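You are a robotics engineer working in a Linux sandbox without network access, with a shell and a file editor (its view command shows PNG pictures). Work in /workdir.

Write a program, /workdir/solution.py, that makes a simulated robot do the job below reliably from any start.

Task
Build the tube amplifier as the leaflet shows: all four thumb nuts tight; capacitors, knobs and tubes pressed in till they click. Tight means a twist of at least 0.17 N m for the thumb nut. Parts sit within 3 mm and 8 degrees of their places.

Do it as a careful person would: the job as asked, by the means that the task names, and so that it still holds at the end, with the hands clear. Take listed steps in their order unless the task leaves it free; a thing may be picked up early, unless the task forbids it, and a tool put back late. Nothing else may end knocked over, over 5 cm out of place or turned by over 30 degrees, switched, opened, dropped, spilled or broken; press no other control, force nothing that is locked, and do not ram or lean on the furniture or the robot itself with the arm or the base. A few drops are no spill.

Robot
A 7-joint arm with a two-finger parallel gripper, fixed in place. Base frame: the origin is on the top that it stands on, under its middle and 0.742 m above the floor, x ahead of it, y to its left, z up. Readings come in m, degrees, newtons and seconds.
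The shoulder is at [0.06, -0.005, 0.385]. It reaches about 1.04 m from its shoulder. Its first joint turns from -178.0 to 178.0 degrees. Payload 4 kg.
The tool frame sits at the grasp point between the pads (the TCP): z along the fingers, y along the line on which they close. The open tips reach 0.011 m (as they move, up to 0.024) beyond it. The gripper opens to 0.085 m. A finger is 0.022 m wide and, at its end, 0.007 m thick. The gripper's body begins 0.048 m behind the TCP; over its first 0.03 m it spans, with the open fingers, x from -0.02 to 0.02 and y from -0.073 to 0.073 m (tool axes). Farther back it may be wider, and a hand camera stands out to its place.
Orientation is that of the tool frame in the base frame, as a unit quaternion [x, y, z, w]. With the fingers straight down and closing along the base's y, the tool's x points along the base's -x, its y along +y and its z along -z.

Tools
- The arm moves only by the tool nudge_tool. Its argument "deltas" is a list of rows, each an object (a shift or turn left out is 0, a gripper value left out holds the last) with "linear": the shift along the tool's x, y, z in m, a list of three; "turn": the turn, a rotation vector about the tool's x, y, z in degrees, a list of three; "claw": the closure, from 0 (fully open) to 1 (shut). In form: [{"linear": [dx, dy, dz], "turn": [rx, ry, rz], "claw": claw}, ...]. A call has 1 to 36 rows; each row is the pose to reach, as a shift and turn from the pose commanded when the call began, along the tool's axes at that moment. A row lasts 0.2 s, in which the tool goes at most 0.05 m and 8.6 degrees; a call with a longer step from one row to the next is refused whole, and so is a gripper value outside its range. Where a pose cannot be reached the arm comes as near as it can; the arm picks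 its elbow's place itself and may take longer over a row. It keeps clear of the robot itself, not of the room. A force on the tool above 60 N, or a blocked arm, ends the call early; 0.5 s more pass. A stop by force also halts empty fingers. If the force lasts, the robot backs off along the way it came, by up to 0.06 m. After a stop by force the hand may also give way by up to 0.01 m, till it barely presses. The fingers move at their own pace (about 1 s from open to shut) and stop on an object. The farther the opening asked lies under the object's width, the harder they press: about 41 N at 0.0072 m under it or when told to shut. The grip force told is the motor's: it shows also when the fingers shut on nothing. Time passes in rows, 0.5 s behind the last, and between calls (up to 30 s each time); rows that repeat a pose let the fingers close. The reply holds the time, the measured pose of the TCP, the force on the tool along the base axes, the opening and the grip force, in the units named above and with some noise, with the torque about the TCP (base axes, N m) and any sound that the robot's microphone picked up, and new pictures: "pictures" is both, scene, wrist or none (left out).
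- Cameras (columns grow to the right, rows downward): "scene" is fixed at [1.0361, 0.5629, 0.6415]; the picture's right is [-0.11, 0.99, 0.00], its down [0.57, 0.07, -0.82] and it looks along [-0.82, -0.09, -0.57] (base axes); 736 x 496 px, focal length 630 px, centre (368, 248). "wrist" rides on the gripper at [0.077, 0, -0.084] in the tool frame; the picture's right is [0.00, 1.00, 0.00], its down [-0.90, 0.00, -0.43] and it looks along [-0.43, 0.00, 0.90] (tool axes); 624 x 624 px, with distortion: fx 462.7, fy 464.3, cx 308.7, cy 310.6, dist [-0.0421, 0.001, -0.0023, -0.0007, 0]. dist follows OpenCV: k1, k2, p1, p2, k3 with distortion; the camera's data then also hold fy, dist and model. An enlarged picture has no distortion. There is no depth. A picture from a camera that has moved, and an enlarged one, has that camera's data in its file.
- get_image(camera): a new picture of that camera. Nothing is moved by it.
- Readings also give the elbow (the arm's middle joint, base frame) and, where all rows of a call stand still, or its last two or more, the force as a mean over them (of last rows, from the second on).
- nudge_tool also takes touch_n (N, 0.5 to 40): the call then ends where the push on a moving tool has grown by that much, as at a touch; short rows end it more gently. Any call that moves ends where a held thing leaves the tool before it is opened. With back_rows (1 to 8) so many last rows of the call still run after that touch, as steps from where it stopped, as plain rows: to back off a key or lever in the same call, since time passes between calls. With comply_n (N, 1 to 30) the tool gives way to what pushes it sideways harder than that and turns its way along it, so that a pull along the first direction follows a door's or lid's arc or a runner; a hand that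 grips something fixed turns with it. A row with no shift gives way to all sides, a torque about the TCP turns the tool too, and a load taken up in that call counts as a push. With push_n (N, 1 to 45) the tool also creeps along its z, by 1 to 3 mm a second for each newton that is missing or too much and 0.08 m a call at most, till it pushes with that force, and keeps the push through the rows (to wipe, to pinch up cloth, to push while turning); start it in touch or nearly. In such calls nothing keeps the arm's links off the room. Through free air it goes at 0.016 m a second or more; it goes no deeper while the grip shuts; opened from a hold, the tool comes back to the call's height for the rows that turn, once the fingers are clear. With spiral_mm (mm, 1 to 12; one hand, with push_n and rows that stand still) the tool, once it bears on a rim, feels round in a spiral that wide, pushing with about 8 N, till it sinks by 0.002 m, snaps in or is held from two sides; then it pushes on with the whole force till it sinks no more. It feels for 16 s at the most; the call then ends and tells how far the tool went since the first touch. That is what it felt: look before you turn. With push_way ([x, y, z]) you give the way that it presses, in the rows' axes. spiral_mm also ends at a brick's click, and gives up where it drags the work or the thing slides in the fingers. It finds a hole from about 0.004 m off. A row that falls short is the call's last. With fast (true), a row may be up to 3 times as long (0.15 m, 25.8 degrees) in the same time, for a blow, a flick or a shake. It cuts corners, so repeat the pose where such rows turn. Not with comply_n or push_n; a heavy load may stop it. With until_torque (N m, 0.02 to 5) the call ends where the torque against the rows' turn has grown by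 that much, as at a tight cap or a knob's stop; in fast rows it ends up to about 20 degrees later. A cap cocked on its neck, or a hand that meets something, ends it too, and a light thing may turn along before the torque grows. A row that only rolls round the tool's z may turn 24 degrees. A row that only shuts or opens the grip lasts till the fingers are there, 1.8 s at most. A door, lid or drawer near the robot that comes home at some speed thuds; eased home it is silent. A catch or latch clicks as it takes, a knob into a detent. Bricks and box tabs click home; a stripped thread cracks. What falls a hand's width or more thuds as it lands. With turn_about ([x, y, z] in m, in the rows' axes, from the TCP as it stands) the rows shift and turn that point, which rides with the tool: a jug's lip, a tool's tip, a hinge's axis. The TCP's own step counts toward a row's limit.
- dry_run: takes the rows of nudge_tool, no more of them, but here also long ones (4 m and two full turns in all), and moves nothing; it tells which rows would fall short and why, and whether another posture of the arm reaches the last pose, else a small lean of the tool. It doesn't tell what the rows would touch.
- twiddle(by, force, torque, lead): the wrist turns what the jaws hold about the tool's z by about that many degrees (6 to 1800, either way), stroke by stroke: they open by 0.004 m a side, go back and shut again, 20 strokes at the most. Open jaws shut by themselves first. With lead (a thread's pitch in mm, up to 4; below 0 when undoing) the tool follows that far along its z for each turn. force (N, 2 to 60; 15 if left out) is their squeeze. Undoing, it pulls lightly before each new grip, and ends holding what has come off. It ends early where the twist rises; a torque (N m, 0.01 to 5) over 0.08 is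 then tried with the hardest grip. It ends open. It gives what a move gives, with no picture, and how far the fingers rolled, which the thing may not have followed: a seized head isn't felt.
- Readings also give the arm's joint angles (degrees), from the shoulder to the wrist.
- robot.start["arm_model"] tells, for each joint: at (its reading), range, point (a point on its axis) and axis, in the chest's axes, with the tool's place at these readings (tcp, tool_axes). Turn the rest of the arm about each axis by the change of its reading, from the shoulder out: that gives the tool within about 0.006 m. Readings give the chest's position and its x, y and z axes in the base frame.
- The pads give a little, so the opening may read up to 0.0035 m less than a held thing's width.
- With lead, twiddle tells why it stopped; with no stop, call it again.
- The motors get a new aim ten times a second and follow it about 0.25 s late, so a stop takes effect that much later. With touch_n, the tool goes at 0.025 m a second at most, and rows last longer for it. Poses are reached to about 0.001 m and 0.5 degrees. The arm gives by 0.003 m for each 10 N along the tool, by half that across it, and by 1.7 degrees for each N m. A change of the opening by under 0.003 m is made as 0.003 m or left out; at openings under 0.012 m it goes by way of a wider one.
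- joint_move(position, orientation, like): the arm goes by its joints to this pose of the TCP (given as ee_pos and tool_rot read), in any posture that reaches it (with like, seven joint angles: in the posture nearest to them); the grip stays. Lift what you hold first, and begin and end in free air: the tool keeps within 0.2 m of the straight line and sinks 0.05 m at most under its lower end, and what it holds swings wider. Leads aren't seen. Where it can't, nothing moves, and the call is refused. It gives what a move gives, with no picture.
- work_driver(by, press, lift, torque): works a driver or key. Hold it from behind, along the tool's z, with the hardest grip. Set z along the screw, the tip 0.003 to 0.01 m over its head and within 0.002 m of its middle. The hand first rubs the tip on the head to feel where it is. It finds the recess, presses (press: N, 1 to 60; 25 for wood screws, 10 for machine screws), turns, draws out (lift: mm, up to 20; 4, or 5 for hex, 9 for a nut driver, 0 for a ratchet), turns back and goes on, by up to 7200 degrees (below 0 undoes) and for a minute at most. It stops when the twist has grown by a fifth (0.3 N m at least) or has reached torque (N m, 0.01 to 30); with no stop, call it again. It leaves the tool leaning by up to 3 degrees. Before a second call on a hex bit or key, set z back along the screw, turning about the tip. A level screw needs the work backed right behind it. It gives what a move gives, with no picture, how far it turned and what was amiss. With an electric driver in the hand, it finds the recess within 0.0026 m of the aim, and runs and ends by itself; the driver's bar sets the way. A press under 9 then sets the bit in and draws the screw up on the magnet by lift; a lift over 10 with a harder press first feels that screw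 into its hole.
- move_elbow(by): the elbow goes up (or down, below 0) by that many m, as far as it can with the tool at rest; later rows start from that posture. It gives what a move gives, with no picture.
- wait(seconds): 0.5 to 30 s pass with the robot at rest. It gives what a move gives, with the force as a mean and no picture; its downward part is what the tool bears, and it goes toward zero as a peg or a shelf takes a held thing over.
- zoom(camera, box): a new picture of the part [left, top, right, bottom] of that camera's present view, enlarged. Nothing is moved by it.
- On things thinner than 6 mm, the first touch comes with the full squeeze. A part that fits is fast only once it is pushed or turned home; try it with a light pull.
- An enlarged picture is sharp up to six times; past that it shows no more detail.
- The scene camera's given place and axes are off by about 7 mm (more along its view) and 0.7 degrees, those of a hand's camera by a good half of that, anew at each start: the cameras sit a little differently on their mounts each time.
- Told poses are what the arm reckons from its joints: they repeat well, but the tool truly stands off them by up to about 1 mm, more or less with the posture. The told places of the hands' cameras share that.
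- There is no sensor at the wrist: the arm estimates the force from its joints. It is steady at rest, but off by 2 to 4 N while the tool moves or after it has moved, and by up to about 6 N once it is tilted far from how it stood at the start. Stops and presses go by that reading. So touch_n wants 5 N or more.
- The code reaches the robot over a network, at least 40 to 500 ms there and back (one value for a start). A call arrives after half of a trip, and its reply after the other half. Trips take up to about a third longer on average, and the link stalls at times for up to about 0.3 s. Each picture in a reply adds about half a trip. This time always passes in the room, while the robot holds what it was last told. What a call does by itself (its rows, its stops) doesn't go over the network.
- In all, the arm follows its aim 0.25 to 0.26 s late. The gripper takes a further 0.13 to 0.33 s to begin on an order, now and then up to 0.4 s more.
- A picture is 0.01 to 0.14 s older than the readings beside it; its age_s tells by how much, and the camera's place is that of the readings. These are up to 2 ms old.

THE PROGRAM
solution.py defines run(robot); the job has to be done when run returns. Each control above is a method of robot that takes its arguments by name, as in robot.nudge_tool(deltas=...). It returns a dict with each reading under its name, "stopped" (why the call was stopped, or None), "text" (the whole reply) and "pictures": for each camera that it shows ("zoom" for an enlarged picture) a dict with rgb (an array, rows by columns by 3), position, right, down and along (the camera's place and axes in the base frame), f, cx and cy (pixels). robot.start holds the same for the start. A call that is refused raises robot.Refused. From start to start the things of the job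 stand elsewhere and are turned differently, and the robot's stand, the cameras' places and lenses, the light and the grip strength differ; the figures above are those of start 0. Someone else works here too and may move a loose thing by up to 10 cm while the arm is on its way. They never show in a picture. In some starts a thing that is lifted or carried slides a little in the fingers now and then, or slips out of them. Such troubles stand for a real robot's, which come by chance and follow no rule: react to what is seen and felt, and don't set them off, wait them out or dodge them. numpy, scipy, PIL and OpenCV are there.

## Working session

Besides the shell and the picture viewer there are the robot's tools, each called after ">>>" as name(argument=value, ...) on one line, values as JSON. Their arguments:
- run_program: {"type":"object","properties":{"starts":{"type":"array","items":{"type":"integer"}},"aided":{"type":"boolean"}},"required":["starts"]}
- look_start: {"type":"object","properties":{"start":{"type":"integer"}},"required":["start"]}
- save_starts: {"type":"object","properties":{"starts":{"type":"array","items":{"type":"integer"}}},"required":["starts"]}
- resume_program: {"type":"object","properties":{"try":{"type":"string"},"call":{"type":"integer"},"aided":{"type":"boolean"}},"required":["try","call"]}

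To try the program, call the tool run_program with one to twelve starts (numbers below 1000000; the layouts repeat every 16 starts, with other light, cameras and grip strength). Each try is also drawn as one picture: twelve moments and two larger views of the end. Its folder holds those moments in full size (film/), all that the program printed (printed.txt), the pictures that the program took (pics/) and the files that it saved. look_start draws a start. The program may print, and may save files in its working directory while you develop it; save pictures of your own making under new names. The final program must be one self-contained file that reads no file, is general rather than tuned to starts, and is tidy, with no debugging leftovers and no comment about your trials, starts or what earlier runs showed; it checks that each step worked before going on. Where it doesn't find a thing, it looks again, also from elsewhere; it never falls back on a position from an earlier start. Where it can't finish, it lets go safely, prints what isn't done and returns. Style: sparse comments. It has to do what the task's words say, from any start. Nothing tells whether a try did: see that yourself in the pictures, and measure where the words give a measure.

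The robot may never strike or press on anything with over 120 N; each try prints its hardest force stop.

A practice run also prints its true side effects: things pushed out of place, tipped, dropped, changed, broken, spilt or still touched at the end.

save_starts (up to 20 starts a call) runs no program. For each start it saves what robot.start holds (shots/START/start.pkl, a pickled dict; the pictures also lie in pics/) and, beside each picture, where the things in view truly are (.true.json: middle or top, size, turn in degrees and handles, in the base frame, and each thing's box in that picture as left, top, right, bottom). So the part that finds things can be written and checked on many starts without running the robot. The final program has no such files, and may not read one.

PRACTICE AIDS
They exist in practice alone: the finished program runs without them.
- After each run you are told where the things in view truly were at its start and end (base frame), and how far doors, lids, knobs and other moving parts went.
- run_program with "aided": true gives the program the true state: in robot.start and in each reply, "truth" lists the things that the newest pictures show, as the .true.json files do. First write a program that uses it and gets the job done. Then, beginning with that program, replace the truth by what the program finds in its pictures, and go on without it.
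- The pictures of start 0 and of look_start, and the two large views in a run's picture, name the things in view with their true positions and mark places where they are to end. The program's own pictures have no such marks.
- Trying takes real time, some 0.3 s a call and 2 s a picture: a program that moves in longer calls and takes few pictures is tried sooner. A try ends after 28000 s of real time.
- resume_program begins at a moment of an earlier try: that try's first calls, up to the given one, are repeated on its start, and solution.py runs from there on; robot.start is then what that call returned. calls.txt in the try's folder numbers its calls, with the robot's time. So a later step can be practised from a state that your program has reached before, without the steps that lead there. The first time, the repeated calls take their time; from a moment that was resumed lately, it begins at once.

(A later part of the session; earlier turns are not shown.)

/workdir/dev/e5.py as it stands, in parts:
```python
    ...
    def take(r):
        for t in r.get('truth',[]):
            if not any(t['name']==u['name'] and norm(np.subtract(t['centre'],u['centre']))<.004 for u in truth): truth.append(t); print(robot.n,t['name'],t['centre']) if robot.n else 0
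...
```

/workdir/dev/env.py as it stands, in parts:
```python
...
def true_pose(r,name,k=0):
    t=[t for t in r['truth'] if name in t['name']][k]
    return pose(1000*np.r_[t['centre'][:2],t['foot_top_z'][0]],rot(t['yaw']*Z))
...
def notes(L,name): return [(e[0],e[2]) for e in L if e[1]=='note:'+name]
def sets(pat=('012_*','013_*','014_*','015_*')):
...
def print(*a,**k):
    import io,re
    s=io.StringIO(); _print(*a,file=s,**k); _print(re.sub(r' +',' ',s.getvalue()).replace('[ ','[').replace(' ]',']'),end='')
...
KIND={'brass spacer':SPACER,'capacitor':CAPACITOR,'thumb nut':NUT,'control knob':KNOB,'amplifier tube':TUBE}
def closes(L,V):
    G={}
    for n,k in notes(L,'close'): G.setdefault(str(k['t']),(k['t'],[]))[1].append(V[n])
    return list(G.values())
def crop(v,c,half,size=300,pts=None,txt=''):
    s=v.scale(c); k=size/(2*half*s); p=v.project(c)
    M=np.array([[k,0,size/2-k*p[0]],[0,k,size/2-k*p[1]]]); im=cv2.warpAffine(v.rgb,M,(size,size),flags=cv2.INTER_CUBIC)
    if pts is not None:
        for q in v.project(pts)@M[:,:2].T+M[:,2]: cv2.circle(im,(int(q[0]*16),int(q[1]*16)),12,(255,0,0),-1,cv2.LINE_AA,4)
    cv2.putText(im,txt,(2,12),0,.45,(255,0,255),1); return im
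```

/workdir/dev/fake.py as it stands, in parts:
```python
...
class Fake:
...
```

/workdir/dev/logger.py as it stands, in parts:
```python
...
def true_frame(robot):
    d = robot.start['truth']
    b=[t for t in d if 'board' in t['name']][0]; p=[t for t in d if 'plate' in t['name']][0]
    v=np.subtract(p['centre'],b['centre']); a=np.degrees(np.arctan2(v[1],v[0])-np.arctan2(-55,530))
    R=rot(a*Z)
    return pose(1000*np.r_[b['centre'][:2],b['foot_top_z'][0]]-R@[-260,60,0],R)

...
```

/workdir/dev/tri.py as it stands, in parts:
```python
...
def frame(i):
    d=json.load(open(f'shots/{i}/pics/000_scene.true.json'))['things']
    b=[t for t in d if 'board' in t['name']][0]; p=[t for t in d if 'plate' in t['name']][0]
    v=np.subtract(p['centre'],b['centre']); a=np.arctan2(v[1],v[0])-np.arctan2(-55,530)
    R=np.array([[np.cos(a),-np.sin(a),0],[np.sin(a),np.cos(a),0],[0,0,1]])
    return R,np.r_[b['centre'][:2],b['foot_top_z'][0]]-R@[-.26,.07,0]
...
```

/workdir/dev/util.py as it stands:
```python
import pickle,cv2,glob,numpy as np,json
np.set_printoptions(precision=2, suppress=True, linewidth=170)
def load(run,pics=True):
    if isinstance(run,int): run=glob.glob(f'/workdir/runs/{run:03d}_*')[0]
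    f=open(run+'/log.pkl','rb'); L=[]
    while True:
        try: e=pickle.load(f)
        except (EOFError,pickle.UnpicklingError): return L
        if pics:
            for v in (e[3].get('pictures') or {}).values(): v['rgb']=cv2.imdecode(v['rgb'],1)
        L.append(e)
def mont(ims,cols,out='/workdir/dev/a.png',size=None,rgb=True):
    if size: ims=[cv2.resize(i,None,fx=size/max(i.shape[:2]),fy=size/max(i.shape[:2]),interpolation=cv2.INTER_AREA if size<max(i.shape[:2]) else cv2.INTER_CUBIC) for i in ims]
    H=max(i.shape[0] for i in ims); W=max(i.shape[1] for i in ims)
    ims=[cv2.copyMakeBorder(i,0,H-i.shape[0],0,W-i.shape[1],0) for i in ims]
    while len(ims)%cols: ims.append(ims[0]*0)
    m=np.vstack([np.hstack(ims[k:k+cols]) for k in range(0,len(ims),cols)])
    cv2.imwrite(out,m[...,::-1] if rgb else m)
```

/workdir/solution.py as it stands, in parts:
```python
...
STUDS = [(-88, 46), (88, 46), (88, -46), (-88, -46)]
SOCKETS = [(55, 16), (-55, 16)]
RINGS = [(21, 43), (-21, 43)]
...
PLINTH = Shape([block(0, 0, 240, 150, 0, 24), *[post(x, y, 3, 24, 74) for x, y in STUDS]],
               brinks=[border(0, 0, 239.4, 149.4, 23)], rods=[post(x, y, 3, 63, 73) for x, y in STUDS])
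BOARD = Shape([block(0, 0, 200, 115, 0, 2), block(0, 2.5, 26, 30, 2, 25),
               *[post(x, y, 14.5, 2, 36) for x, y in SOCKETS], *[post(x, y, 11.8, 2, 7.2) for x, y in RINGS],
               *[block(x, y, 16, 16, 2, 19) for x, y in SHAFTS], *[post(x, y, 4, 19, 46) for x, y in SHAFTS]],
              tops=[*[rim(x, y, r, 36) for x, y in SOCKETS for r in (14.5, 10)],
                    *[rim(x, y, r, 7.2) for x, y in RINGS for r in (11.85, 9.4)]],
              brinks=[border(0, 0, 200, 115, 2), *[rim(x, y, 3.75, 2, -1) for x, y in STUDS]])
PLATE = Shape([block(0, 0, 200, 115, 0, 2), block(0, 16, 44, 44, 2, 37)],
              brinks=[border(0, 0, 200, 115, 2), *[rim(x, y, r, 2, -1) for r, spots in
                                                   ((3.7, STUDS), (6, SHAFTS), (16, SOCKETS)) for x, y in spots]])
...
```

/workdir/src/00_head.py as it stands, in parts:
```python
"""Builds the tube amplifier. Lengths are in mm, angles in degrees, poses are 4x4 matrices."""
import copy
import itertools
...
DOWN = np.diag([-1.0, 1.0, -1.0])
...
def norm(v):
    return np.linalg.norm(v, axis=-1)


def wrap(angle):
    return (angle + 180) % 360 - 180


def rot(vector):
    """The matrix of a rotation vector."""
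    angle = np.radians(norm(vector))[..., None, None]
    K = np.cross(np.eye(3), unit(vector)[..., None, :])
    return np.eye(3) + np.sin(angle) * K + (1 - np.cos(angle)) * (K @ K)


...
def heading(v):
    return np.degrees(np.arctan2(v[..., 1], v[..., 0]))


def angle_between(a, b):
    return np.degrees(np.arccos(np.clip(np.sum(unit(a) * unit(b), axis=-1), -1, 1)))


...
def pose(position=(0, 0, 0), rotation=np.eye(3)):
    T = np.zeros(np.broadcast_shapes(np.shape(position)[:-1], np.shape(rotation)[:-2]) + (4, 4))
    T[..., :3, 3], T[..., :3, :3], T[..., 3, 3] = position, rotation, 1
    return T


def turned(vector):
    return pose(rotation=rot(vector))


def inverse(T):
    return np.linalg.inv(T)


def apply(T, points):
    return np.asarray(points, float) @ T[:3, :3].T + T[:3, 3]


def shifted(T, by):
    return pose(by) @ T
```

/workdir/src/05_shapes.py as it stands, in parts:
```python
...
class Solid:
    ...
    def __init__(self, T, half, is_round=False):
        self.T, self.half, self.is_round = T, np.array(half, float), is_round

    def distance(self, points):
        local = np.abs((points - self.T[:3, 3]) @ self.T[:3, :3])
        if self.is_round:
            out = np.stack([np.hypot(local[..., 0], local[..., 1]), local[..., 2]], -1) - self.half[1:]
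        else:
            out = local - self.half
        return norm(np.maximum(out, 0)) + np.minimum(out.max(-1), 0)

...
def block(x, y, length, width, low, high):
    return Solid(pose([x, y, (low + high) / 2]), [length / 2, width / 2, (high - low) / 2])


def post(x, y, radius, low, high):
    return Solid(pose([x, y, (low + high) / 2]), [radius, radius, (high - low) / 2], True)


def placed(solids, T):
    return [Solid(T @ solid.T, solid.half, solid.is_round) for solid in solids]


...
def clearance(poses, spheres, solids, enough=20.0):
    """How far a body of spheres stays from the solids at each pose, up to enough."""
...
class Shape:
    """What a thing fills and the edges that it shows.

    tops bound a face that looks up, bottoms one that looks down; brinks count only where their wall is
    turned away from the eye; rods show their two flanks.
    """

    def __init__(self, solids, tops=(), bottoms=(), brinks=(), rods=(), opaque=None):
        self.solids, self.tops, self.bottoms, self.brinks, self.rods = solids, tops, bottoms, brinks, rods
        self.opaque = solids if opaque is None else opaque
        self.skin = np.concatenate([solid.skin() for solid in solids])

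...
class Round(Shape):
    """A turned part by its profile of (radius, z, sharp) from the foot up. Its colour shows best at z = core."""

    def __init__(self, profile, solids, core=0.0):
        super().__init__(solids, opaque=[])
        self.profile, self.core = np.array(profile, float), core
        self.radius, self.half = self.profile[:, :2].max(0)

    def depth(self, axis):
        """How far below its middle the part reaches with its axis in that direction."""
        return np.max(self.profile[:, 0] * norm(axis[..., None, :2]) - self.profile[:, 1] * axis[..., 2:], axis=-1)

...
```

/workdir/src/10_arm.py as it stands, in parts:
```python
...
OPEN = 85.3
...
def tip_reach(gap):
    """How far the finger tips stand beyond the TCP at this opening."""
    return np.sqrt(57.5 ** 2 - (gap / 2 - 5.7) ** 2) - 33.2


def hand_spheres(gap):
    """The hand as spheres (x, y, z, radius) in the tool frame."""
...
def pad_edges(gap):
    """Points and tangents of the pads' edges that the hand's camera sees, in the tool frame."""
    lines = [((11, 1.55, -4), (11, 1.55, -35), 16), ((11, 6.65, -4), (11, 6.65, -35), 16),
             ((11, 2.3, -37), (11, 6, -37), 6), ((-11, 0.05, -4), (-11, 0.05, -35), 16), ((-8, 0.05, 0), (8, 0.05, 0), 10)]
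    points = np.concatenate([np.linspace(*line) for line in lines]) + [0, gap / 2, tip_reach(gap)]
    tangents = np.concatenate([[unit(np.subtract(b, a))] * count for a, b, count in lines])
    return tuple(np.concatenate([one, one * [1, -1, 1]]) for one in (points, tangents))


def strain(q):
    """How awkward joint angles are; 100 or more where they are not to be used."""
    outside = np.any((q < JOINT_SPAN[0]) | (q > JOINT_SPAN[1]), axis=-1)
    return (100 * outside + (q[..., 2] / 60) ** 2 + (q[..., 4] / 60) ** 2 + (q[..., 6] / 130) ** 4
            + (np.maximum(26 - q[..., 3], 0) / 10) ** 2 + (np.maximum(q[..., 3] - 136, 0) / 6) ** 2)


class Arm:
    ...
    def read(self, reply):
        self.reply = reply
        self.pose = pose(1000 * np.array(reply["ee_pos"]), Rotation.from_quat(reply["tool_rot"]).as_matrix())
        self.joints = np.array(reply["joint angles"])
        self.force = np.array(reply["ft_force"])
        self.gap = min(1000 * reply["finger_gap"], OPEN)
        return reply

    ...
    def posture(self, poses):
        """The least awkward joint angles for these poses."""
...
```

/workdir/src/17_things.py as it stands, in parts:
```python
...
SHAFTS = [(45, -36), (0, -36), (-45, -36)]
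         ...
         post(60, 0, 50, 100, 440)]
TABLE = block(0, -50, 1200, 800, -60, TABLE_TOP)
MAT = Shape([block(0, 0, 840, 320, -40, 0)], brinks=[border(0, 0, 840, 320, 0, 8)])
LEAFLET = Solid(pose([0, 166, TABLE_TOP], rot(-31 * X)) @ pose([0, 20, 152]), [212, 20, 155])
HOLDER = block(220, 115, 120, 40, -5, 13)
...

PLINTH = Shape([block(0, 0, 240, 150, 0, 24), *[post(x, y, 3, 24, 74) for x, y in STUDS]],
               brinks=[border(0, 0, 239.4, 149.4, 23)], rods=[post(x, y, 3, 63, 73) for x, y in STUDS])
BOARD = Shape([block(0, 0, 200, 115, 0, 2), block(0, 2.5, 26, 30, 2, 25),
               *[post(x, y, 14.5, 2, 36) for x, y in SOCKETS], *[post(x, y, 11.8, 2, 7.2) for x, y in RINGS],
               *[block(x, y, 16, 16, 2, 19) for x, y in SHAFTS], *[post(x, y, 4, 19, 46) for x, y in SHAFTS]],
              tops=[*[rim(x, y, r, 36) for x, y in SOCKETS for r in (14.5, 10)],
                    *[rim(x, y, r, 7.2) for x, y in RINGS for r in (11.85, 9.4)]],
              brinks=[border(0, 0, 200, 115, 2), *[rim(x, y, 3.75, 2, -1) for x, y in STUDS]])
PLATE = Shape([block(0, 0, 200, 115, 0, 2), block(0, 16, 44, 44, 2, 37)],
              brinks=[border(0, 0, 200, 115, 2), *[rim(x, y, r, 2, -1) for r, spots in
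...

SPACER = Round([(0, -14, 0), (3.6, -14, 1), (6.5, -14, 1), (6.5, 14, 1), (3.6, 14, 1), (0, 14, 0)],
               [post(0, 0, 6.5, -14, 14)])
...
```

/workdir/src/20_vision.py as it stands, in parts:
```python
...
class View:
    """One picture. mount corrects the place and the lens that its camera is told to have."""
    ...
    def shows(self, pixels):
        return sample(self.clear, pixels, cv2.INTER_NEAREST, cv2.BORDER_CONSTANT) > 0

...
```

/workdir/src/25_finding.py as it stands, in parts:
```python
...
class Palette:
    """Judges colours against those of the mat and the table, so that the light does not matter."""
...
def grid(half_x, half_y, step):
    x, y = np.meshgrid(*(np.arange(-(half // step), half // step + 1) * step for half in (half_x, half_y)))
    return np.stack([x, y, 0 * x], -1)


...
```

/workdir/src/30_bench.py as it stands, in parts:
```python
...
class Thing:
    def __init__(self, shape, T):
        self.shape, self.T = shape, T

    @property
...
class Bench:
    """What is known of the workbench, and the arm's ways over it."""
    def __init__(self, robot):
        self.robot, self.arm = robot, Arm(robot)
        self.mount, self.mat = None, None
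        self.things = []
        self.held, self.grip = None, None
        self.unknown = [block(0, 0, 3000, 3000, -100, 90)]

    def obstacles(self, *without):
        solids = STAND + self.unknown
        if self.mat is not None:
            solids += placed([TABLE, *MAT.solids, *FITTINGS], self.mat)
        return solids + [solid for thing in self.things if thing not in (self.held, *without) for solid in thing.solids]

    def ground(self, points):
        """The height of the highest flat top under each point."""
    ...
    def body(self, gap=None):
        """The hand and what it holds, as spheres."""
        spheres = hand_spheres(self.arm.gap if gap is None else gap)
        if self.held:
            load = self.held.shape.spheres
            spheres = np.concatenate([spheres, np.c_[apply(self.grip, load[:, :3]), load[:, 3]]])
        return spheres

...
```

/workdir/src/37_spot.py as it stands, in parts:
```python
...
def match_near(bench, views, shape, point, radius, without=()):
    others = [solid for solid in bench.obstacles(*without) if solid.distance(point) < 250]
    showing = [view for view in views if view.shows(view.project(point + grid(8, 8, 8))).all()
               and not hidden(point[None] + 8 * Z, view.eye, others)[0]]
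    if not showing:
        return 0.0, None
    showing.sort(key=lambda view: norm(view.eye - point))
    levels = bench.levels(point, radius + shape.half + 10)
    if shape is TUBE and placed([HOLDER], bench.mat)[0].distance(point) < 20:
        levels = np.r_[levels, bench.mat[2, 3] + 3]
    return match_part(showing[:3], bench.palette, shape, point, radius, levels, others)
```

View /workdir/dev/a.png

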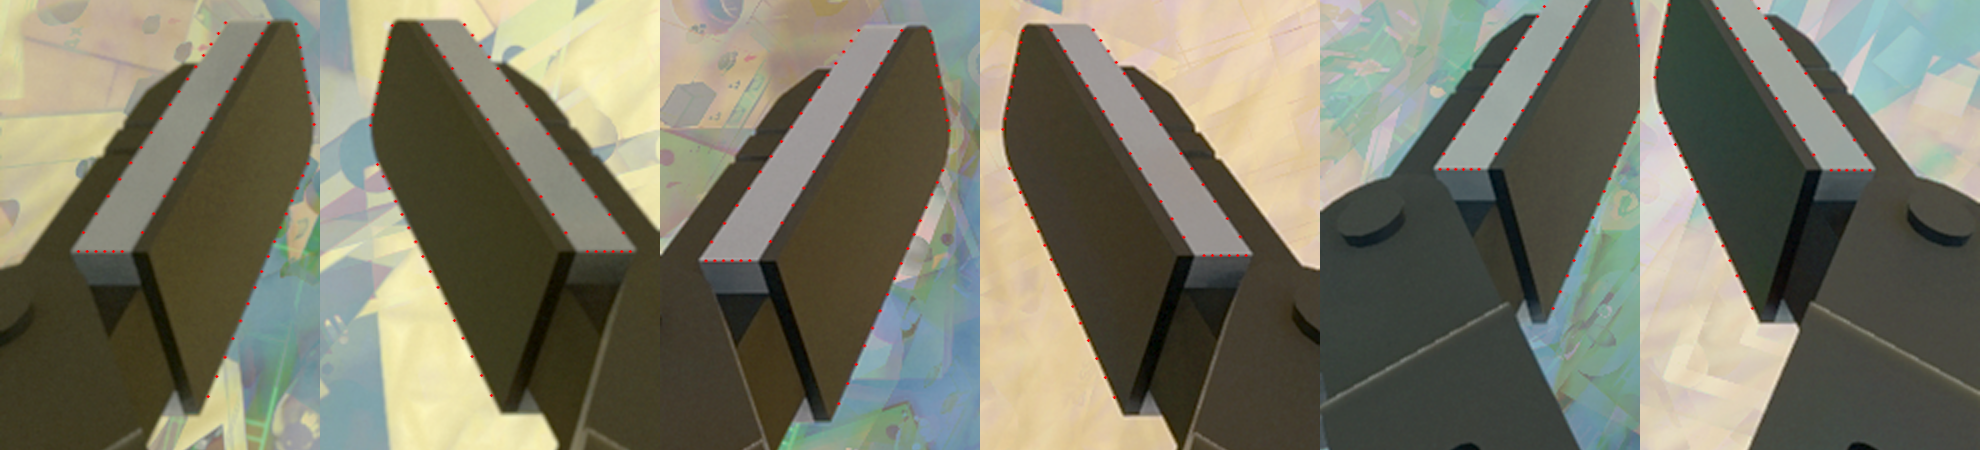

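```bash
cd /workdir
python3 - <<'E'
s=open('src/10_arm.py').read().replace("((-8, 0.05, 0), (8, 0.05, 0), 10)","((-8, 0.25, 0), (8, 0.25, 0), 10)")
open('src/10_arm.py','w').write(s)
s=open('src/37_spot.py').read().replace("placed([HOLDER], bench.mat)[0].distance(point) < 20","placed([HOLDER], bench.mat)[0].distance(point) < 40").replace("bench.mat[2, 3] + 3]","bench.mat[2, 3] + 2.7]")
open('src/33_spot.py','w').write(s)
import os; os.remove('src/37_spot.py')
s=open('src/30_bench.py').read()
s=s.replace('''            load = self.held.shape.spheres
            spheres = np.concatenate([spheres, np.c_[apply(self.grip, load[:, :3]), load[:, 3]]])
''','''            spheres = np.concatenate([spheres, np.pad(apply(self.grip, self.held.shape.skin), [(0, 0), (0, 1)])])
''').replace("self.mount, self.mat = None, None","self.mount, self.mat, self.palette = None, None, None").replace("self.shape, self.T = shape, T\n","self.shape, self.T, self.fitted = shape, T, False\n")
open('src/30_bench.py','w').write(s)
s=open('src/17_things.py').read()
i=s.index('SPACER = Round')
s=s[:i]+'''SPACER = Round("spacer", [(0, -14, 0), (3.6, -14, 1), (6.5, -14, 1), (6.5, 14, 1), (3.6, 14, 1), (0, 14, 0)],
               [post(0, 0, 6.5, -14, 14)])
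CAPACITOR = Round("capacitor", [(0, -11, 0), (8, -11, 0), (9, -10, 0), (9, 9.8, 0), (8.2, 10.8, 0), (0, 11, 0)],
                  [post(0, 0, 9, -11, 11)])
NUT = Round("thumb nut", [(0, -6, 0), (3.3, -6, 1), (11.4, -6, 0), (12.1, -5, 0), (12.1, 5, 0), (11.4, 6, 1),
                          (3.3, 6, 1), (0, 6, 0)], [post(0, 0, 12.3, -6, 6)])
KNOB = Round("knob", [(0, -8.5, 0), (10.4, -8.5, 1), (11.3, -7.5, 0), (11.3, 7.5, 0), (10.5, 8.5, 1), (0, 8.5, 0)],
             [post(0, 0, 11.4, -8.5, 8.5)])
TUBE = Round("tube", [(0, -35, 0), (9, -34, 0), (9, -25.2, 0), (14, -25.2, 1), (14, -10.9, 1), (12.5, -10.7, 0),
                      (12.5, 24, 0), (10.8, 29.6, 0), (6.3, 33.9, 0), (0, 35.4, 0)],
             [post(0, 0, 9.5, -35, -25), post(0, 0, 14, -25, -11), post(0, 0, 11, 25, 35), post(0, 0, 12.5, -11, 25)],
             core=-18)


'''
s=s.replace('MAT = Shape(','MAT = Shape("mat", ').replace('PLINTH = Shape(','PLINTH = Shape("plinth", ').replace('PLATE = Shape(','PLATE = Shape("cover plate", ')
s=s.replace('BOARD = Shape([block(0, 0, 200, 115, 0, 2), block(0, 2.5, 26, 30, 2, 25),','BOARD = Shape("circuit board",\n              [block(0, 0, 200, 115, 0, 2),').replace("for x, y in SHAFTS]],","for x, y in SHAFTS],\n               block(0, 2.5, 26, 30, 2, 25)],")
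open('src/17_things.py','w').write(s)
s=open('src/05_shapes.py').read()
s=s.replace('''    def __init__(self, solids, tops=(), bottoms=(), brinks=(), rods=(), opaque=None):
''','''    def __init__(self, name, solids, tops=(), bottoms=(), brinks=(), rods=(), opaque=None):
        self.name, self.handle = name, solids[-1]
''').replace('''"""What a thing fills and the edges that it shows.''','''"""What a thing fills and the edges that it shows. It is held by the last of its solids.''')
s=s.replace('''def __init__(self, profile, solids, core=0.0):
        super().__init__(solids''','''def __init__(self, name, profile, solids, core=0.0):
        super().__init__(name, solids''')
open('src/05_shapes.py','w').write(s)
E
cat > src/40_planning.py <<'E'
# ---------------------------------------------------------------- planning

Move = collections.namedtuple("Move", "cost width grip take leave")
BACK = pose(-45 * Z)
LIFT = 16 * Z


def grips(shape, steepest):
    """Ways to hold a thing, as (cost, width, its pose in the tool frame), up to an angle between hand and thing."""
    handle = shape.handle
    width, middle, half = 2 * handle.half[0], handle.T[:3, 3], handle.half[2] - 1
    tip = tip_reach(width)
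    line = middle + np.linspace(-half, half, 40)[:, None] * Z
    found = []
    for pitch in sorted({k * a for k in (-1, 1) for a in (0, 10, 20, 30, 35, 45, 55, 60, 75, 90, 105, 120, 150)}):
        spots = np.linspace(-1, 1, 3) * (half - 6) if half > 8 else [0]
        for along, bite, side in itertools.product(spots, (3, 4.2, 5.5, 7, 9, 12), (-5, 0, 5) if pitch else [0]):
            grip = pose([side, 0, tip - bite], rot(pitch * Y) @ DOWN @ rot(90 * Z)) @ pose(-middle - along * Z)
            x, _, z = apply(grip, line).T
            touching = (np.abs(x) < 10.5) & (z < tip - 0.5)
            length = touching.mean() * 2 * half
            if abs(pitch) <= steepest and length > 6 and not (shape is TUBE and touching[0]):
                inset = np.mean(tip - z[touching])
                found.append((3 * max(1 - length / min(2 * half, 18), 0) + 5 / inset + max(inset - 11, 0) / 4
                              + abs(x[touching].mean()) / 10 + along * (shape is TUBE) / 20, width, grip))
    if steepest > 90 and isinstance(shape, Round):
        found += [(5 + 5 / bite, 2 * shape.half, pose((tip_reach(2 * shape.half) - bite) * Z, rot(way * X)))
                  for bite in (shape.radius - 2.5, shape.radius / 2, shape.radius / 4) for way in (-90, 90)]
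    return found


def reach_cost(arm, tools):
    """How awkward it is to work at these tool poses."""
    return (np.max([strain(arm.posture(T)) for T in (tools, shifted(tools, 3 * LIFT), tools @ BACK)], axis=0)
            + (angle_between(tools[..., :3, 2], -Z) / 50) ** 2 + 2 * np.abs(tools[..., 2, 1]))


def room_cost(tools, width, solids, rise):
    """How cramped it is to come, grip and go at these tool poses; 100 or more where the hand does not fit."""
    hand = np.concatenate([hand_spheres(min(width + 10, OPEN)), hand_spheres(width)])
    cost = np.zeros(len(tools))
    for part, least, enough, stops in (
            (hand[hand[:, 3] < 5], 1.0, 2.5, (tools, tools @ pose(-12 * Z), tools @ BACK)),
            (hand[hand[:, 3] >= 5], 3.0, 14.0, (tools, tools @ BACK, shifted(tools, rise), shifted(tools @ BACK, LIFT)))):
        for stop in stops:
            left = cost < 100
            room = clearance(stop[left], part, solids, enough)
            cost[left] = np.maximum(cost[left], np.where(room < least, 100, 1.5 * (enough - room) / (enough - least)))
    return cost


def plan_move(bench, thing, places, steepest=180, slant_cost=0.0):
    """The best way to take a thing and leave it at one of the places, or None."""
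    arm, shape = bench.arm, thing.shape
    options = grips(shape, steepest)
    if isinstance(shape, Round):
        spins = turned(np.arange(0, 360, 15)[:, None] * Z)
        starts = [pose(thing.T[:3, 3], rot(heading(axis) * Z) @ rot(angle_between(axis, Z) * Y))
                  for axis in [thing.T[:3, 2]] + [-thing.T[:3, 2]] * (shape is SPACER and thing.T[2, 2] < 0.8)]
    else:
        spins, starts = np.eye(4)[None], [thing.T]
        options += [(cost, width, turned(180 * Z) @ grip) for cost, width, grip in options]
    costs, widths, held = map(np.array, zip(*options))
    costs += slant_cost * angle_between(held[:, :3, 2], -Z)
    ends = [np.concatenate([T @ spins for T in Ts]) @ inverse(held)[:, None] for Ts in (starts, places)]
    reaches = [reach_cost(arm, tools) for tools in ends]
    bounds = costs + reaches[0].min(1) + reaches[1].min(1)
    solids, best = bench.obstacles(thing), Move(100, *[None] * 4)
    for k in np.argsort(bounds):
        total, chosen = bounds[k], []
        for tools, reach, rise in zip(ends, reaches, (LIFT, 3 * LIFT)):
            extra = reach[k] - reach[k].min()
            left = total + extra < best.cost - 0.1
            if left.any():
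                extra = extra[left] + room_cost(tools[k, left], widths[k], solids, rise)
                total += extra.min()
                chosen.append(tools[k, left][extra.argmin()])
        if len(chosen) == 2 and total < best.cost:
            best = Move(total, widths[k], held[k], *chosen)
    return best if best.width else None


def free_spots(bench, count, without=()):
    """Points on the mat or the table, in easy reach, with room round them."""
    points = apply(bench.mat, grid(500, 260, 20) - 110 * Y).reshape(-1, 3)
    around = bench.ground(points[:, None] + grid(40, 40, 20).reshape(-1, 3))
    points[:, 2] = around.max(1)
    fixed = bench.obstacles(*without)
    room = np.min([solid.distance(points + 6 * Z) for solid in fixed if solid.half[0] < 400], axis=0)
    cost = (np.abs(norm((points - bench.arm.shoulder)[:, :2]) - 540) / 5 - np.minimum(room, 110)
            + 1000 * ((np.ptp(around, axis=1) > 1) | (room < 30)))
    found = []
    for _ in range(count):
        found.append(points[cost.argmin()])
        cost += 100 * (norm(points - found[-1]) < 90)
    return found


def plan_regrasp(bench, thing):
    """A move that leaves a part where it is easier to take: upright if that can be done, else on its side."""
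    shape, spots = thing.shape, free_spots(bench, 2, [thing])
    move = shape is not TUBE and plan_move(bench, thing, [pose(spot + shape.half * Z) for spot in spots], 100)
    if move:
        return move
    sides = [rot((heading(bench.arm.shoulder - spots[0]) + side) * Z) @ rot((92 if shape is TUBE else 90) * Y)
             for side in (-50, 0, 50)]
    return plan_move(bench, thing, [pose(spots[0] + shape.depth(R[:, 2]) * Z, R) for R in sides])


E
sed -i 's/^import copy/import collections\nimport copy/' src/00_head.py
cat > dev/t2.py <<'E'
from env import *
res=pickle.load(open('dev/fits.pkl','rb'))
for s,t,ns,T in res:
    if t['tilt']>20 and 'cap' not in t['name']: print(s,t['name'][-4:],t['tilt'],round(wrap(heading(T[:3,2])-t['yaw'])),end='; ')
E
python3 dev/t2.py
```

```text
23 tube 92 -77; 23 tube 92 92; 11 tube 92 -80; 11 tube 92 -86; 35 acer 90 90; 35 tube 92 -93; 38 knob 90 -89; 38 tube 92 0; 42 nut 38 -102; 42 nut 28 -17; 42 tube 92 0; 42 acer 90 -90; 44 tube 92 76; 44 tube 107 49; 45 tube 92 0; 45 tube 92 93; 45 nut 32 -18; 46 nut 41 30; 46 nut 33 44; 46 tube 92 0; 46 tube 92 0; 47 tube 92 0; 47 nut 37 93; 49 nut 26 60; 49 tube 92 1; 
```

```bash
cd /workdir; cat > dev/plantest.py <<'E'
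from fake import *
import time
res=pickle.load(open('dev/fits.pkl','rb')); rng=np.random.default_rng(int(sys.argv[1]))
ST=[(BOARD,[(0,0)],31,35),(CAPACITOR,RINGS,44,45),(SPACER,STUDS,47,45),(PLATE,[(0,0)],61,35),(NUT,STUDS,79,0),(KNOB,SHAFTS,74,35),(TUBE,SOCKETS,92,60)]
for n in map(int,sys.argv[2:]):
    r=Fake(n); b=Bench(r); b.mat=true_frame(r); b.unknown=[]
    for sh,name in((PLINTH,'plinth'),(BOARD,'circuit'),(PLATE,'plate')): b.things.append(Thing(sh,true_pose(r.start,name)))
    P=b.things[0].T
    if P[:3,0]@b.mat[:3,0]<0: P=P@turned(180*Z)
    for t in r.start['truth']:
        if t['name'] in KIND:
            sh=KIND[t['name']]; c=1000*np.array(t['centre'])
            Ts=pose(c,rot(rng.uniform(0,360,12)[:,None]*Z)@rot(t['tilt']*Y))
            so=[s for s in b.obstacles()]; room=clearance(Ts,np.pad(sh.skin,[(0,0),(0,1)]),so); T=Ts[np.minimum(room,-1.5).argmax()]
            for s,t2,ns,T2 in res:
                if int(s)%16==n and norm((T2[:3,3]-c)[:2])<6 and t['tilt'] and sys.argv[1]=='0': T=pose(c,T2[:3,:3])
            b.things.append(Thing(sh,T))
    o=f'{n}:'; t0=time.time()
    for sh,spots,z,steep in ST:
        for (x,y),th in zip(spots,[t for t in b.things if t.shape is sh]):
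            goal=P@pose([x,y,z]); tl=angle_between(th.T[:3,2],Z); s=''
            for k in range(4):
                m=plan_move(b,th,[goal],steep,1/20); d=m is not None
                m=m or plan_regrasp(b,th)
                if not m: s+=f' FAIL{apply(inverse(b.mat),th.T[:3,3]).round()}{round(heading((inverse(b.mat)@th.T)[:3,2]))}'; break
                th.T=m.leave@m.grip; s+=f"({m.cost:.0f} p{angle_between(m.grip[:3,2],-Z):.0f} l{angle_between(m.take[:3,2],-Z):.0f}{'' if d else '>'+str(round(angle_between(th.T[:3,2],Z)))}{'E' if abs(m.grip[1,2])>.5 else ''})"
                if d: break
            if k or not m or m.cost>7: o+=f" {sh.name[-5:]}{tl:.0f}"+s
            th.T=goal
    print(o,round(time.time()-t0))
E
export OMP_NUM_THREADS=1; timeout 550 python3 dev/plantest.py 0 0 1 2 3 4 5 6 7 > /tmp/a & timeout 550 python3 dev/plantest.py 0 8 9 10 11 12 13 14 15 >/tmp/b; wait; cat /tmp/a /tmp/b
```

```text
Traceback (most recent call last):
  File "/workdir/dev/plantest.py", line 23, in <module>
    m=plan_move(b,th,[goal],steep,1/20); d=m is not None
  File "ALL", line 1090, in plan_move
TypeError: can't multiply sequence by non-int of type 'numpy.bool'
Traceback (most recent call last):
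  File "/workdir/dev/plantest.py", line 23, in <module>
    m=plan_move(b,th,[goal],steep,1/20); d=m is not None
  File "ALL", line 1090, in plan_move
TypeError: can't multiply sequence by non-int of type 'numpy.bool'
```

```bash
cd /workdir; sed -i 's/\* (shape is SPACER and thing.T\[2, 2\] < 0.8)/* int(shape is SPACER and thing.T[2, 2] < 0.8)/' src/40_planning.py
export OMP_NUM_THREADS=1; timeout 550 python3 -u dev/plantest.py 0 0 1 2 3 4 5 6 7 > /tmp/a & timeout 550 python3 -u dev/plantest.py 0 8 9 10 11 12 13 14 15 >/tmp/b; wait; cat /tmp/a /tmp/b
```

```text
8: citor90(8 p75 l15>0)(2 p0 l0) b nut0(3 p10 l10>0)(2 p0 l0) tube92(11 p60 l35) tube92 FAIL[343. 249. 5.]-70 37
9: citor90(7 p75 l15>0)(2 p0 l0) citor90(6 p75 l15>0)(2 p0 l0) pacer90(9 p75 l15>0)(1 p0 l0) b nut0(5 p20 l20>0)(2 p0 l0) tube92(0 p90 l2>92)(4 p30 l62) 71
10: citor90(6 p90 l0>90E)(9 p30 l60) citor90(7 p75 l15>0)(2 p0 l0) pacer90 FAIL[-291. -175. -3.]-90 b nut0(3 p10 l10>0)(2 p0 l0) tube91(11 p55 l39) 92
11: citor90(7 p75 l15>0)(2 p0 l0) citor91(1 p90 l1>90)(7 p30 l60) b nut0 FAIL[437. -174. -3.]0 b nut0(6 p20 l20>0)(2 p0 l0) tube91(11 p55 l38) tube62 FAIL[240. 214. 4.]-140 73
12: citor87(8 p30 l57) citor89(8 p75 l14>0)(2 p0 l0) b nut0(3 p10 l10>0)(2 p0 l0) b nut0(6 p20 l20>0)(2 p0 l0) tube92(2 p90 l15>92)(4 p30 l62) tube107(6 p120 l30>92)(4 p30 l62) 42
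13: citor90(7 p75 l15>0)(2 p0 l0) citor90(2 p90 l0>90)(7 p30 l60) plate0(8 p35 l35) tube87 FAIL[275. 276. 5.]-179 55
14: citor91(4 p90 l1>90)(9 p30 l60) b nut89(4 p75 l14>90)(1 p90 l0>90)(1 p90 l0>90)(1 p90 l0>90) tube93(11 p60 l36) tube92(7 p90 l30>92E)(6 p35 l57) 72
15: citor89(10 p75 l14>0)(2 p0 l0) citor90(6 p75 l15>0)(2 p0 l0) b nut0(6 p20 l20>0)(2 p0 l0) tube91(1 p90 l1>92)(6 p60 l32) 42Traceback (most recent call last):
  File "/workdir/dev/plantest.py", line 24, in <module>
    m=m or plan_regrasp(b,th)
           ~~~~~~~~~~~~^^^^^^
  File "ALL", line 1133, in plan_regrasp
AttributeError: 'Shape' object has no attribute 'half'
```

```bash
cd /workdir; wc -l src/*; cat > dev/t2.py <<'E'
from fake import *
for n in range(16):
    r=Fake(n); b=Bench(r); M=true_frame(r); o=''
    for t in r.start['truth']:
        c=1000*np.array(t['centre']); d=norm((c-b.arm.shoulder)[:2])
        if d>800 or d<300 or 'circ' in t['name']: o+=f" {t['name'][-5:]} {d:.0f}@{heading(c-b.arm.shoulder):.0f}"+(f" t{t['tilt']}" if t['tilt'] else '')
    print(n,'yaw',round(heading(M[:3,0])),o)
E
python3 dev/t2.py
```

```text
   78 src/00_head.py
  152 src/05_shapes.py
  164 src/10_arm.py
   49 src/17_things.py
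  141 src/20_vision.py
   83 src/25_finding.py
   80 src/27_parts.py
  161 src/30_bench.py
   38 src/33_spot.py
   85 src/35_survey.py
  109 src/40_planning.py
 1140 total
0 yaw 42 board 449@108 pacer 296@111 pacer 245@68 b nut 811@55 t35 tube 871@80 t104
1 yaw 0 board 425@65 pacer 271@66 pacer 295@57 pacer 289@31 b nut 862@10 tube 827@32
2 yaw -3 board 384@66 pacer 184@49 pacer 251@59 pacer 272@2
3 yaw 10 board 438@79 pacer 226@59 t90 b nut 866@25 tube 818@45 knob 272@35
4 yaw -13 board 372@61 pacer 223@69 pacer 235@57 pacer 232@17
5 yaw 12 board 445@78 pacer 292@81 b nut 855@25 tube 833@45
6 yaw -5 board 406@64 pacer 253@68 pacer 272@58 pacer 296@19 b nut 828@8 tube 823@30 t92
7 yaw -12 board 374@67 pacer 140@58 pacer 237@67 pacer 186@12 tube 867@28 t92
8 yaw 2 board 380@70 pacer 227@75 pacer 246@64 pacer 262@30 tube 920@38 t92
9 yaw 34 board 443@102 pacer 291@106 pacer 283@71 t90 b nut 810@48 tube 822@68
10 yaw 32 board 458@101 pacer 233@88 t90 pacer 246@75 tube 832@67
11 yaw 32 board 423@98 pacer 269@101 pacer 290@91 b nut 882@41 b nut 819@44 tube 862@70 t92
12 yaw 9 board 403@76 pacer 250@79 pacer 271@69 tube 879@42 t107
13 yaw 13 board 435@79 pacer 281@82 tube 940@54 t92
14 yaw 12 board 424@88 pacer 277@96 pacer 287@86
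15 yaw -3 board 415@69 pacer 266@76 pacer 281@66 pacer 253@43 b nut 802@11
```

```bash
cd /workdir; python3 - <<'E'
s=open('src/40_planning.py').read()
i=s.index('def grips'); j=s.index('def free_spots')
s=s[:i]+'''def grips(shape, pitch):
    """Ways to hold a thing across its handle with the hand pitched against it: costs and poses in the tool frame."""
    middle, half, tip = shape.handle.T[:3, 3], shape.handle.half[2] - 1, tip_reach(2 * shape.handle.half[0])
    line = middle + np.linspace(-half, half, 40)[:, None] * Z
    found = []
    for along, bite, side in itertools.product(np.linspace(-1, 1, 3) * (half - 6) if half > 8 else [0],
                                               (1, 2, 3, 4, 5, 7, 9, 12), (-8, -4, 0, 4, 8) if pitch else [0]):
        grip = pose([side, 0, tip - bite], rot(pitch * Y) @ DOWN @ rot(90 * Z)) @ pose(-middle - along * Z)
        x, _, z = apply(grip, line).T
        touching = (np.abs(x) < 10.5) & (z < tip - 0.5)
        length = touching.mean() * 2 * half
        if length > min(half, 8) and not (shape is TUBE and touching[0]):
            inset = np.mean(tip - z[touching])
            found.append((3 * max(1 - length / min(2 * half, 18), 0) + 5 / inset + max(inset - 11, 0) / 4
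                          + (x[touching].mean() / 7) ** 2 + along * (shape is TUBE) / 20, grip))
    return tuple(map(np.array, zip(*found)))


def grip_families(shape, steepest):
    """Groups of like grips, as (pitch, width, costs, poses in the tool frame)."""
    for pitch in sorted({way * pitch for way in (-1, 1) for pitch in PITCHES if pitch <= steepest}, key=abs):
        costs, held = grips(shape, pitch)
        for turn in {BOARD: (0, 180), PLATE: (0, 90, 180, 270)}.get(shape, [0]):
            yield pitch, 2 * shape.handle.half[0], costs, held @ turned(turn * Z)
    for way in (-90, 90) * (steepest == 180):
        bites = np.array([0.8, 0.5, 0.3]) * shape.radius
        yield 90, 2 * shape.half, 6 + 5 / bites, pose((tip_reach(2 * shape.half) - bites[:, None]) * Z, rot(way * X))


def reach_cost(arm, tools):
    """How awkward it is to work at these tool poses."""
    lean = angle_between(tools[..., :3, 2], -Z)
    return (np.max([strain(arm.posture(T)) for T in (tools, shifted(tools, 3 * LIFT), tools @ BACK)], axis=0)
            + (lean / 50) ** 2 + 100 * (lean > 80) + 2 * np.abs(tools[..., 2, 1]))


def room_cost(tools, width, solids, rise):
    """How cramped it is to come, grip and go at these tool poses; 100 where the hand does not fit."""
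    hand = np.concatenate([hand_spheres(min(width + 10, OPEN)), hand_spheres(width)])
    fingers, rest = hand[hand[:, 3] < 5], hand[hand[:, 3] >= 5]
    cost = np.zeros(len(tools))
    for part, stop in ((fingers[fingers[:, 2] > fingers[:, 2].max() - 3], tools), (rest, tools), (fingers, tools),
                       (fingers, tools @ pose(-14 * Z)), (fingers, tools @ BACK), (rest, tools @ BACK),
                       (rest, shifted(tools, rise)), (rest, shifted(tools @ BACK, LIFT))):
        least, enough = (3, 14) if part is rest else (1, 2.5)
        left = cost < 100
        room = clearance(stop[left], part, solids, enough)
        cost[left] = np.maximum(cost[left], np.where(room < least, 100, 1.5 * (enough - room) / (enough - least)))
    return cost


def plan_move(bench, thing, places, steepest=180, pitch_cost=0.0):
    """The best way to take a thing and leave it at one of the places, or None."""
    arm, shape, solids = bench.arm, thing.shape, bench.obstacles(thing)
    starts, spins = [thing.T], np.eye(4)[None]
    if isinstance(shape, Round):
        axes = [thing.T[:3, 2]] + [-thing.T[:3, 2]] * int(shape is SPACER and thing.T[2, 2] < 0.8)
        starts = [pose(thing.T[:3, 3], rot(heading(axis) * Z) @ rot(angle_between(axis, Z) * Y)) for axis in axes]
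        spins = turned(np.arange(0, 360, 10)[:, None] * Z)
    ends = [np.concatenate([T @ spins for T in poses]) for poses in (starts, places)]
    best = Move(50, *[None] * 4)
    for pitch, width, costs, held in grip_families(shape, steepest):
        total = costs + pitch_cost * abs(pitch) + thing.failed.count((width, pitch)) * 2
        rough = [reach_cost(arm, end @ inverse(held[costs.argmin()])) for end in ends]
        chosen = []
        for end, reach, rise, later in zip(ends, rough, (LIFT, 3 * LIFT), (rough[1].min(), 0)):
            tools = end @ inverse(held)[:, None]
            left = total[:, None] + reach + later < best.cost
            extra = np.full(left.shape, 100.0)
            if left.any():
                extra[left] = room_cost(tools[left], width, solids, rise)
                extra[extra < 100] += reach_cost(arm, tools[extra < 100])
            total = total + extra.min(1)
            chosen.append(tools[np.arange(len(held)), extra.argmin(1)])
        k = total.argmin()
        if total[k] < best.cost:
            best = Move(total[k], width, held[k], chosen[0][k], chosen[1][k])
    return best if best.width else None


'''+s[j:]
s=s.replace("LIFT = 16 * Z\n","LIFT = 16 * Z\nPITCHES = (0, 10, 20, 30, 35, 45, 55, 60, 75, 90, 105, 120, 135, 150)\n")
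i=s.index('def plan_regrasp')
s=s[:i]+'''def plan_regrasp(bench, thing):
    """A move that leaves a part where it is easier to take: upright, about to tip upright, or else on its side."""
    shape, spots = thing.shape, free_spots(bench, 2, [thing])

    def resting(tilt, sides):
        turns = [(spot, rot((heading(bench.arm.shoulder - spot) + side) * Z) @ rot(tilt * Y))
                 for spot in spots for side in sides]
        return [pose(spot + shape.depth(R[:, 2]) * Z, R) for spot, R in turns]

    return (shape is not TUBE and plan_move(bench, thing, resting(0, [0]), 90)
            or shape in (NUT, KNOB) and plan_move(bench, thing, resting(30, (120, 180, 240)), 90)
            or plan_move(bench, thing, resting(92 if shape is TUBE else 90, (-50, 0, 50))))


'''
open('src/40_planning.py','w').write(s)
s=open('src/30_bench.py').read().replace("self.shape, self.T, self.fitted = shape, T, False","self.shape, self.T = shape, T\n        self.fitted, self.failed = False, []")
open('src/30_bench.py','w').write(s)
s=open('src/17_things.py').read().replace("TABLE = block(0, -50, 1200, 800,","TABLE = block(0, -50, 1800, 1400,")
open('src/17_things.py','w').write(s)
E
cat > dev/t2.py <<'E'
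from env import *
class B(Bench):
    def __init__(s): s.things=[]; s.held=None; s.unknown=[]
res=[]
for s,L,c,V in sets():
    b=B(); M=b.mat=c['M'].copy(); S=[V[n] for n,_ in notes(L,'survey')]
    b.palette=Palette(S,M)
    for t,views in closes(L,V):
        p=1000*np.array(t['centre']); sh=KIND[t['name']]
        res.append((s,t,[v.n for v in views],match_near(b,views,sh,p,12-sh.core)[1]))
pickle.dump(res,open('dev/fits.pkl','wb'))
E
python3 dev/t2.py
export OMP_NUM_THREADS=1; timeout 400 python3 -u dev/plantest.py 0 0 1 2 3 4 5 6 7 > /tmp/a & timeout 400 python3 -u dev/plantest.py 0 8 9 10 11 12 13 14 15 >/tmp/b; wait; cat /tmp/a /tmp/b
```

```text
0: citor90(6 p60 l30>0)(2 p0 l0) citor90(2 p90 l0>90)(8 p30 l60) b nut0(3 p10 l10>0)(2 p0 l0) b nut35(5 p35 l17>0)(2 p0 l0) tube92(1 p90 l2>92)(6 p35 l57) tube104 FAIL[249. 181. 9.]160 15
1: citor86(2 p90 l4>90)(10 p30 l60) citor90(1 p90 l0>90)(8 p60 l30>0)(2 p0 l0) b nut0 FAIL[403. -175. -3.]0 14
2: citor90(7 p60 l30>0)(2 p0 l0) citor90(2 p90 l0>90)(8 p30 l60) b nut0(3 p10 l10>0)(2 p0 l0) tube92(0 p90 l2>92)(4 p30 l62) 16
3: citor90(2 p90 l0>90)(11 p35 l55) citor89(7 p60 l29>0)(2 p0 l0) pacer90(10 p45 l45) b nut0(4 p30 l30>0)(2 p0 l0) tube92(10 p60 l34) 10
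4: citor90(6 p60 l30>0)(2 p0 l0) citor90(4 p90 l0>90)(10 p30 l60) tube92(1 p75 l17>92)(5 p35 l57) tube92(8 p90 l20>92E)(5 p35 l57) 15
5: citor90(8 p45 l45>0)(2 p0 l0) citor90(7 p60 l30>0)(2 p0 l0) b nut0(4 p30 l30>0)(2 p0 l0) tube92(1 p105 l13>92)(4 p30 l62) 12
6: citor91(1 p90 l1>90)(8 p30 l60) citor90(4 p90 l10>90)(9 p30 l60) b nut0(4 p20 l20>0)(2 p0 l0) knob90(9 p35 l55) tube93(6 p120 l27>92)(4 p30 l62) 14
7: citor90(2 p90 l0>90)(9 p30 l60) citor91(2 p90 l1>90)(9 p30 l60) tube92(4 p90 l20>92)(5 p30 l62) tube93(9 p90 l30>92E)(6 p60 l32) 15
8: citor90(6 p60 l30>0)(2 p0 l0) b nut0(3 p10 l10>0)(2 p0 l0) tube92(11 p60 l33) tube92 FAIL[343. 249. 5.]-70 10
9: citor90(8 p60 l30>0)(2 p0 l0) citor90(1 p90 l0>90)(8 p30 l60) pacer90(10 p30 l60) b nut0(3 p20 l20>0)(2 p0 l0) tube92(0 p90 l2>92)(4 p30 l62) 15
10: citor89(5 p90 l10>90)(8 p30 l60) citor90(7 p60 l30>0)(2 p0 l0) pacer90(11 p45 l45) b nut0(3 p10 l10>0)(2 p0 l0) tube92(9 p55 l38) 13
11: citor90(2 p90 l0>90)(8 p30 l60) citor89(1 p90 l1>90)(8 p30 l60) b nut0(4 p35 l35>0)(2 p0 l0) b nut0(3 p20 l20>0)(2 p0 l0) tube92(10 p55 l38) tube92 FAIL[240. 214. 4.]37 13
12: citor90(9 p35 l55) citor89(2 p90 l1>90)(8 p30 l60) b nut0(3 p10 l10>0)(2 p0 l0) b nut0(3 p20 l20>0)(2 p0 l0) tube92(2 p90 l20>92)(4 p30 l62) tube108(6 p120 l30>92)(4 p30 l62) 14
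13: citor90(1 p90 l0>90)(8 p30 l60) citor89(2 p90 l1>90)(8 p30 l60) tube92 FAIL[275. 276. 5.]180 11
14: citor89(3 p90 l1>90)(8 p30 l60) tube93(0 p90 l3>92)(4 p30 l62) tube92(8 p90 l20>92E)(5 p35 l57) 13
15: citor89(2 p90 l1>90)(10 p30 l60) citor90(7 p60 l30>0)(2 p0 l0) b nut0(3 p20 l20>0)(2 p0 l0) tube92(1 p105 l13>92)(5 p35 l57) 13
```

```bash
cd /workdir; python3 - <<'E'
s=open('src/40_planning.py').read()
s=s.replace('"cost width grip take leave"','"cost pitch width gap grip take leave"')
s=s.replace('''def room_cost(tools, width, solids, rise):''','''def room_cost(tools, gaps, solids, rise):''')
s=s.replace("np.concatenate([hand_spheres(min(width + 10, OPEN)), hand_spheres(width)])","np.concatenate([hand_spheres(gap) for gap in gaps])")
i=s.index('def plan_move'); j=s.index('def free_spots')
s=s[:i]+'''def plan_move(bench, thing, places, steepest=180, pitch_cost=0.0, skew=0):
    """The best way to take a thing and leave it at one of the places, or None.

    With skew, the closing fingers turn the thing by that angle.
    """
    arm, shape, solids = bench.arm, thing.shape, bench.obstacles(thing)
    starts, spins = [thing.T], np.eye(4)[None]
    if isinstance(shape, Round):
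        axis = thing.T[:3, 2]
        pivots = [Z, -Z] if abs(axis[2]) < 0.5 else rot(np.arange(0, 360, 45)[:, None] * Z) @ X
        axes = list(rot(skew * np.array(pivots)) @ axis) if skew else [axis]
        axes += [-axis for axis in axes if shape is SPACER and axis[2] < 0.8]
        starts = [pose(thing.T[:3, 3], rot(heading(axis) * Z) @ rot(angle_between(axis, Z) * Y)) for axis in axes]
        spins = turned(np.arange(0, 360, 10)[:, None] * Z)
    ends = [np.concatenate([T @ spins for T in poses]) for poses in (starts, places)]
    best = Move(50, *[None] * 6)
    for pitch, width, costs, held in grip_families(shape, steepest):
        gaps = np.minimum([width + 10 + skew, width + 8], OPEN)
        total = costs + pitch_cost * abs(pitch) + thing.failed.count((width, pitch)) * 2
        rough = [reach_cost(arm, end @ inverse(held[costs.argmin()])) for end in ends]
        chosen = []
        for end, gap, reach, rise, later in zip(ends, gaps, rough, (LIFT, 3 * LIFT), (rough[1].min(), 0)):
            tools = end @ inverse(held)[:, None]
            left = total[:, None] + reach + later < best.cost
            extra = np.full(left.shape, 100.0)
            if left.any():
                extra[left] = room_cost(tools[left], (gap, width), solids, rise)
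                extra[extra < 100] += reach_cost(arm, tools[extra < 100])
            total = total + extra.min(1)
            chosen.append(tools[np.arange(len(held)), extra.argmin(1)])
        k = total.argmin()
        if total[k] < best.cost:
            best = Move(total[k], pitch, width, gaps[0], held[k], chosen[0][k], chosen[1][k])
    return best if best.width else None


'''+s[j:]
i=s.index('    return (shape is not TUBE and plan_move')
s=s[:i]+'''    choices = [(resting(0, [0]), 90)] * (shape is not TUBE) + [(resting(30, (120, 180, 240)), 90)] * (shape in (NUT, KNOB))
    choices.append((resting(92 if shape is TUBE else 90, (-50, 0, 50)), 180))
    for skew in (0, 20, 35, 50) if abs(thing.T[2, 2]) < 0.5 else (0, 10):
        for places, steepest in choices:
            move = plan_move(bench, thing, places, steepest - skew, skew=skew)
            if move:
                return move
    return None


'''
open('src/40_planning.py','w').write(s)
s=open('dev/plantest.py').read().replace("else ''})\"","else ''}{' s%d'%(m.gap-m.width-10) if m.gap-m.width>11 else ''})\"").replace("if k or not m or m.cost>7:","if k>1 or not m or ' s' in s or m.cost>11:")
open('dev/plantest.py','w').write(s)
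E
export OMP_NUM_THREADS=1; timeout 570 python3 -u dev/plantest.py 0 0 1 8 11 13 > /tmp/a & timeout 570 python3 -u dev/plantest.py 1 0 2 3 4 5 6 7 8 8 8 9 10 11 12 13 13 14 15 >/tmp/b; wait; cat /tmp/a /tmp/b
```

```text
0: tube104 FAIL[249. 181. 9.]160 19
1: citor90(1 p90 l0>90)(8 p60 l30>0)(2 p0 l0) b nut0 FAIL[403. -175. -3.]0 18
8: tube92(11 p55 l41) 10
11: tube92 FAIL[240. 214. 4.]37 18
13: tube92 FAIL[275. 276. 5.]180 15
0: tube104 FAIL[249. 181. 9.]173 18
2: 13
3: 15
4: 17
5: 14
6: 16
7: 15
8: 12
8: citor90(2 p90 l0>90)(8 p60 l30>0)(2 p0 l0) 14
8: tube92(8 p60 l37>92 s35)(4 p30 l62) 12
9: 11
10: pacer90 FAIL[-291. -175. -3.]-175 24
11: tube92 FAIL[240. 214. 4.]124 17
12: 15
13: tube92 FAIL[275. 276. 5.]61 13
13: tube92 FAIL[275. 276. 5.]-66 13
14: 12
15: 14
```

```bash
cd /workdir; cat > dev/t2.py <<'E'
from env import *
ims=[]
for s,L,c,V in sets(('013_start45','013_start11')):
    S=[V[n] for n,_ in notes(L,'survey')]; M=c['M']
    v=S[5]; ims.append(crop(v,apply(M,[230,250,0]),170,500))
    for t,views in closes(L,V):
        if 'tube' in t['name'] and norm(np.array(t['centre']))>.85: ims.append(cv2.resize(views[0].rgb,(500,500)))
for n in (1,7,13,0):
    st=pickle.load(open(f'shots/{n}/start.pkl','rb')); 
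import fake
best=[]
for n in [*range(20),22,30,31,32,1006,999999]:
    r=fake.Fake(n); M=fake.true_frame(r); v=View(r.start['pictures']['scene'],np.eye(4)); e=apply(inverse(M),v.eye); best.append((e[1]+.3*abs(e[0]),n,crop(v,apply(M,[100,250,60]),300,500)))
best.sort(key=lambda x:-x[0]); print([b[:2] for b in best[:4]]); ims+=[b[2] for b in best[:4]]
mont(ims,4,size=450)
E
python3 dev/t2.py
```

```text
[(np.float64(-26.47080589739744), 15), (np.float64(-95.64715874689776), 999999), (np.float64(-134.8501850437128), 16), (np.float64(-139.59246385324505), 2)]
```

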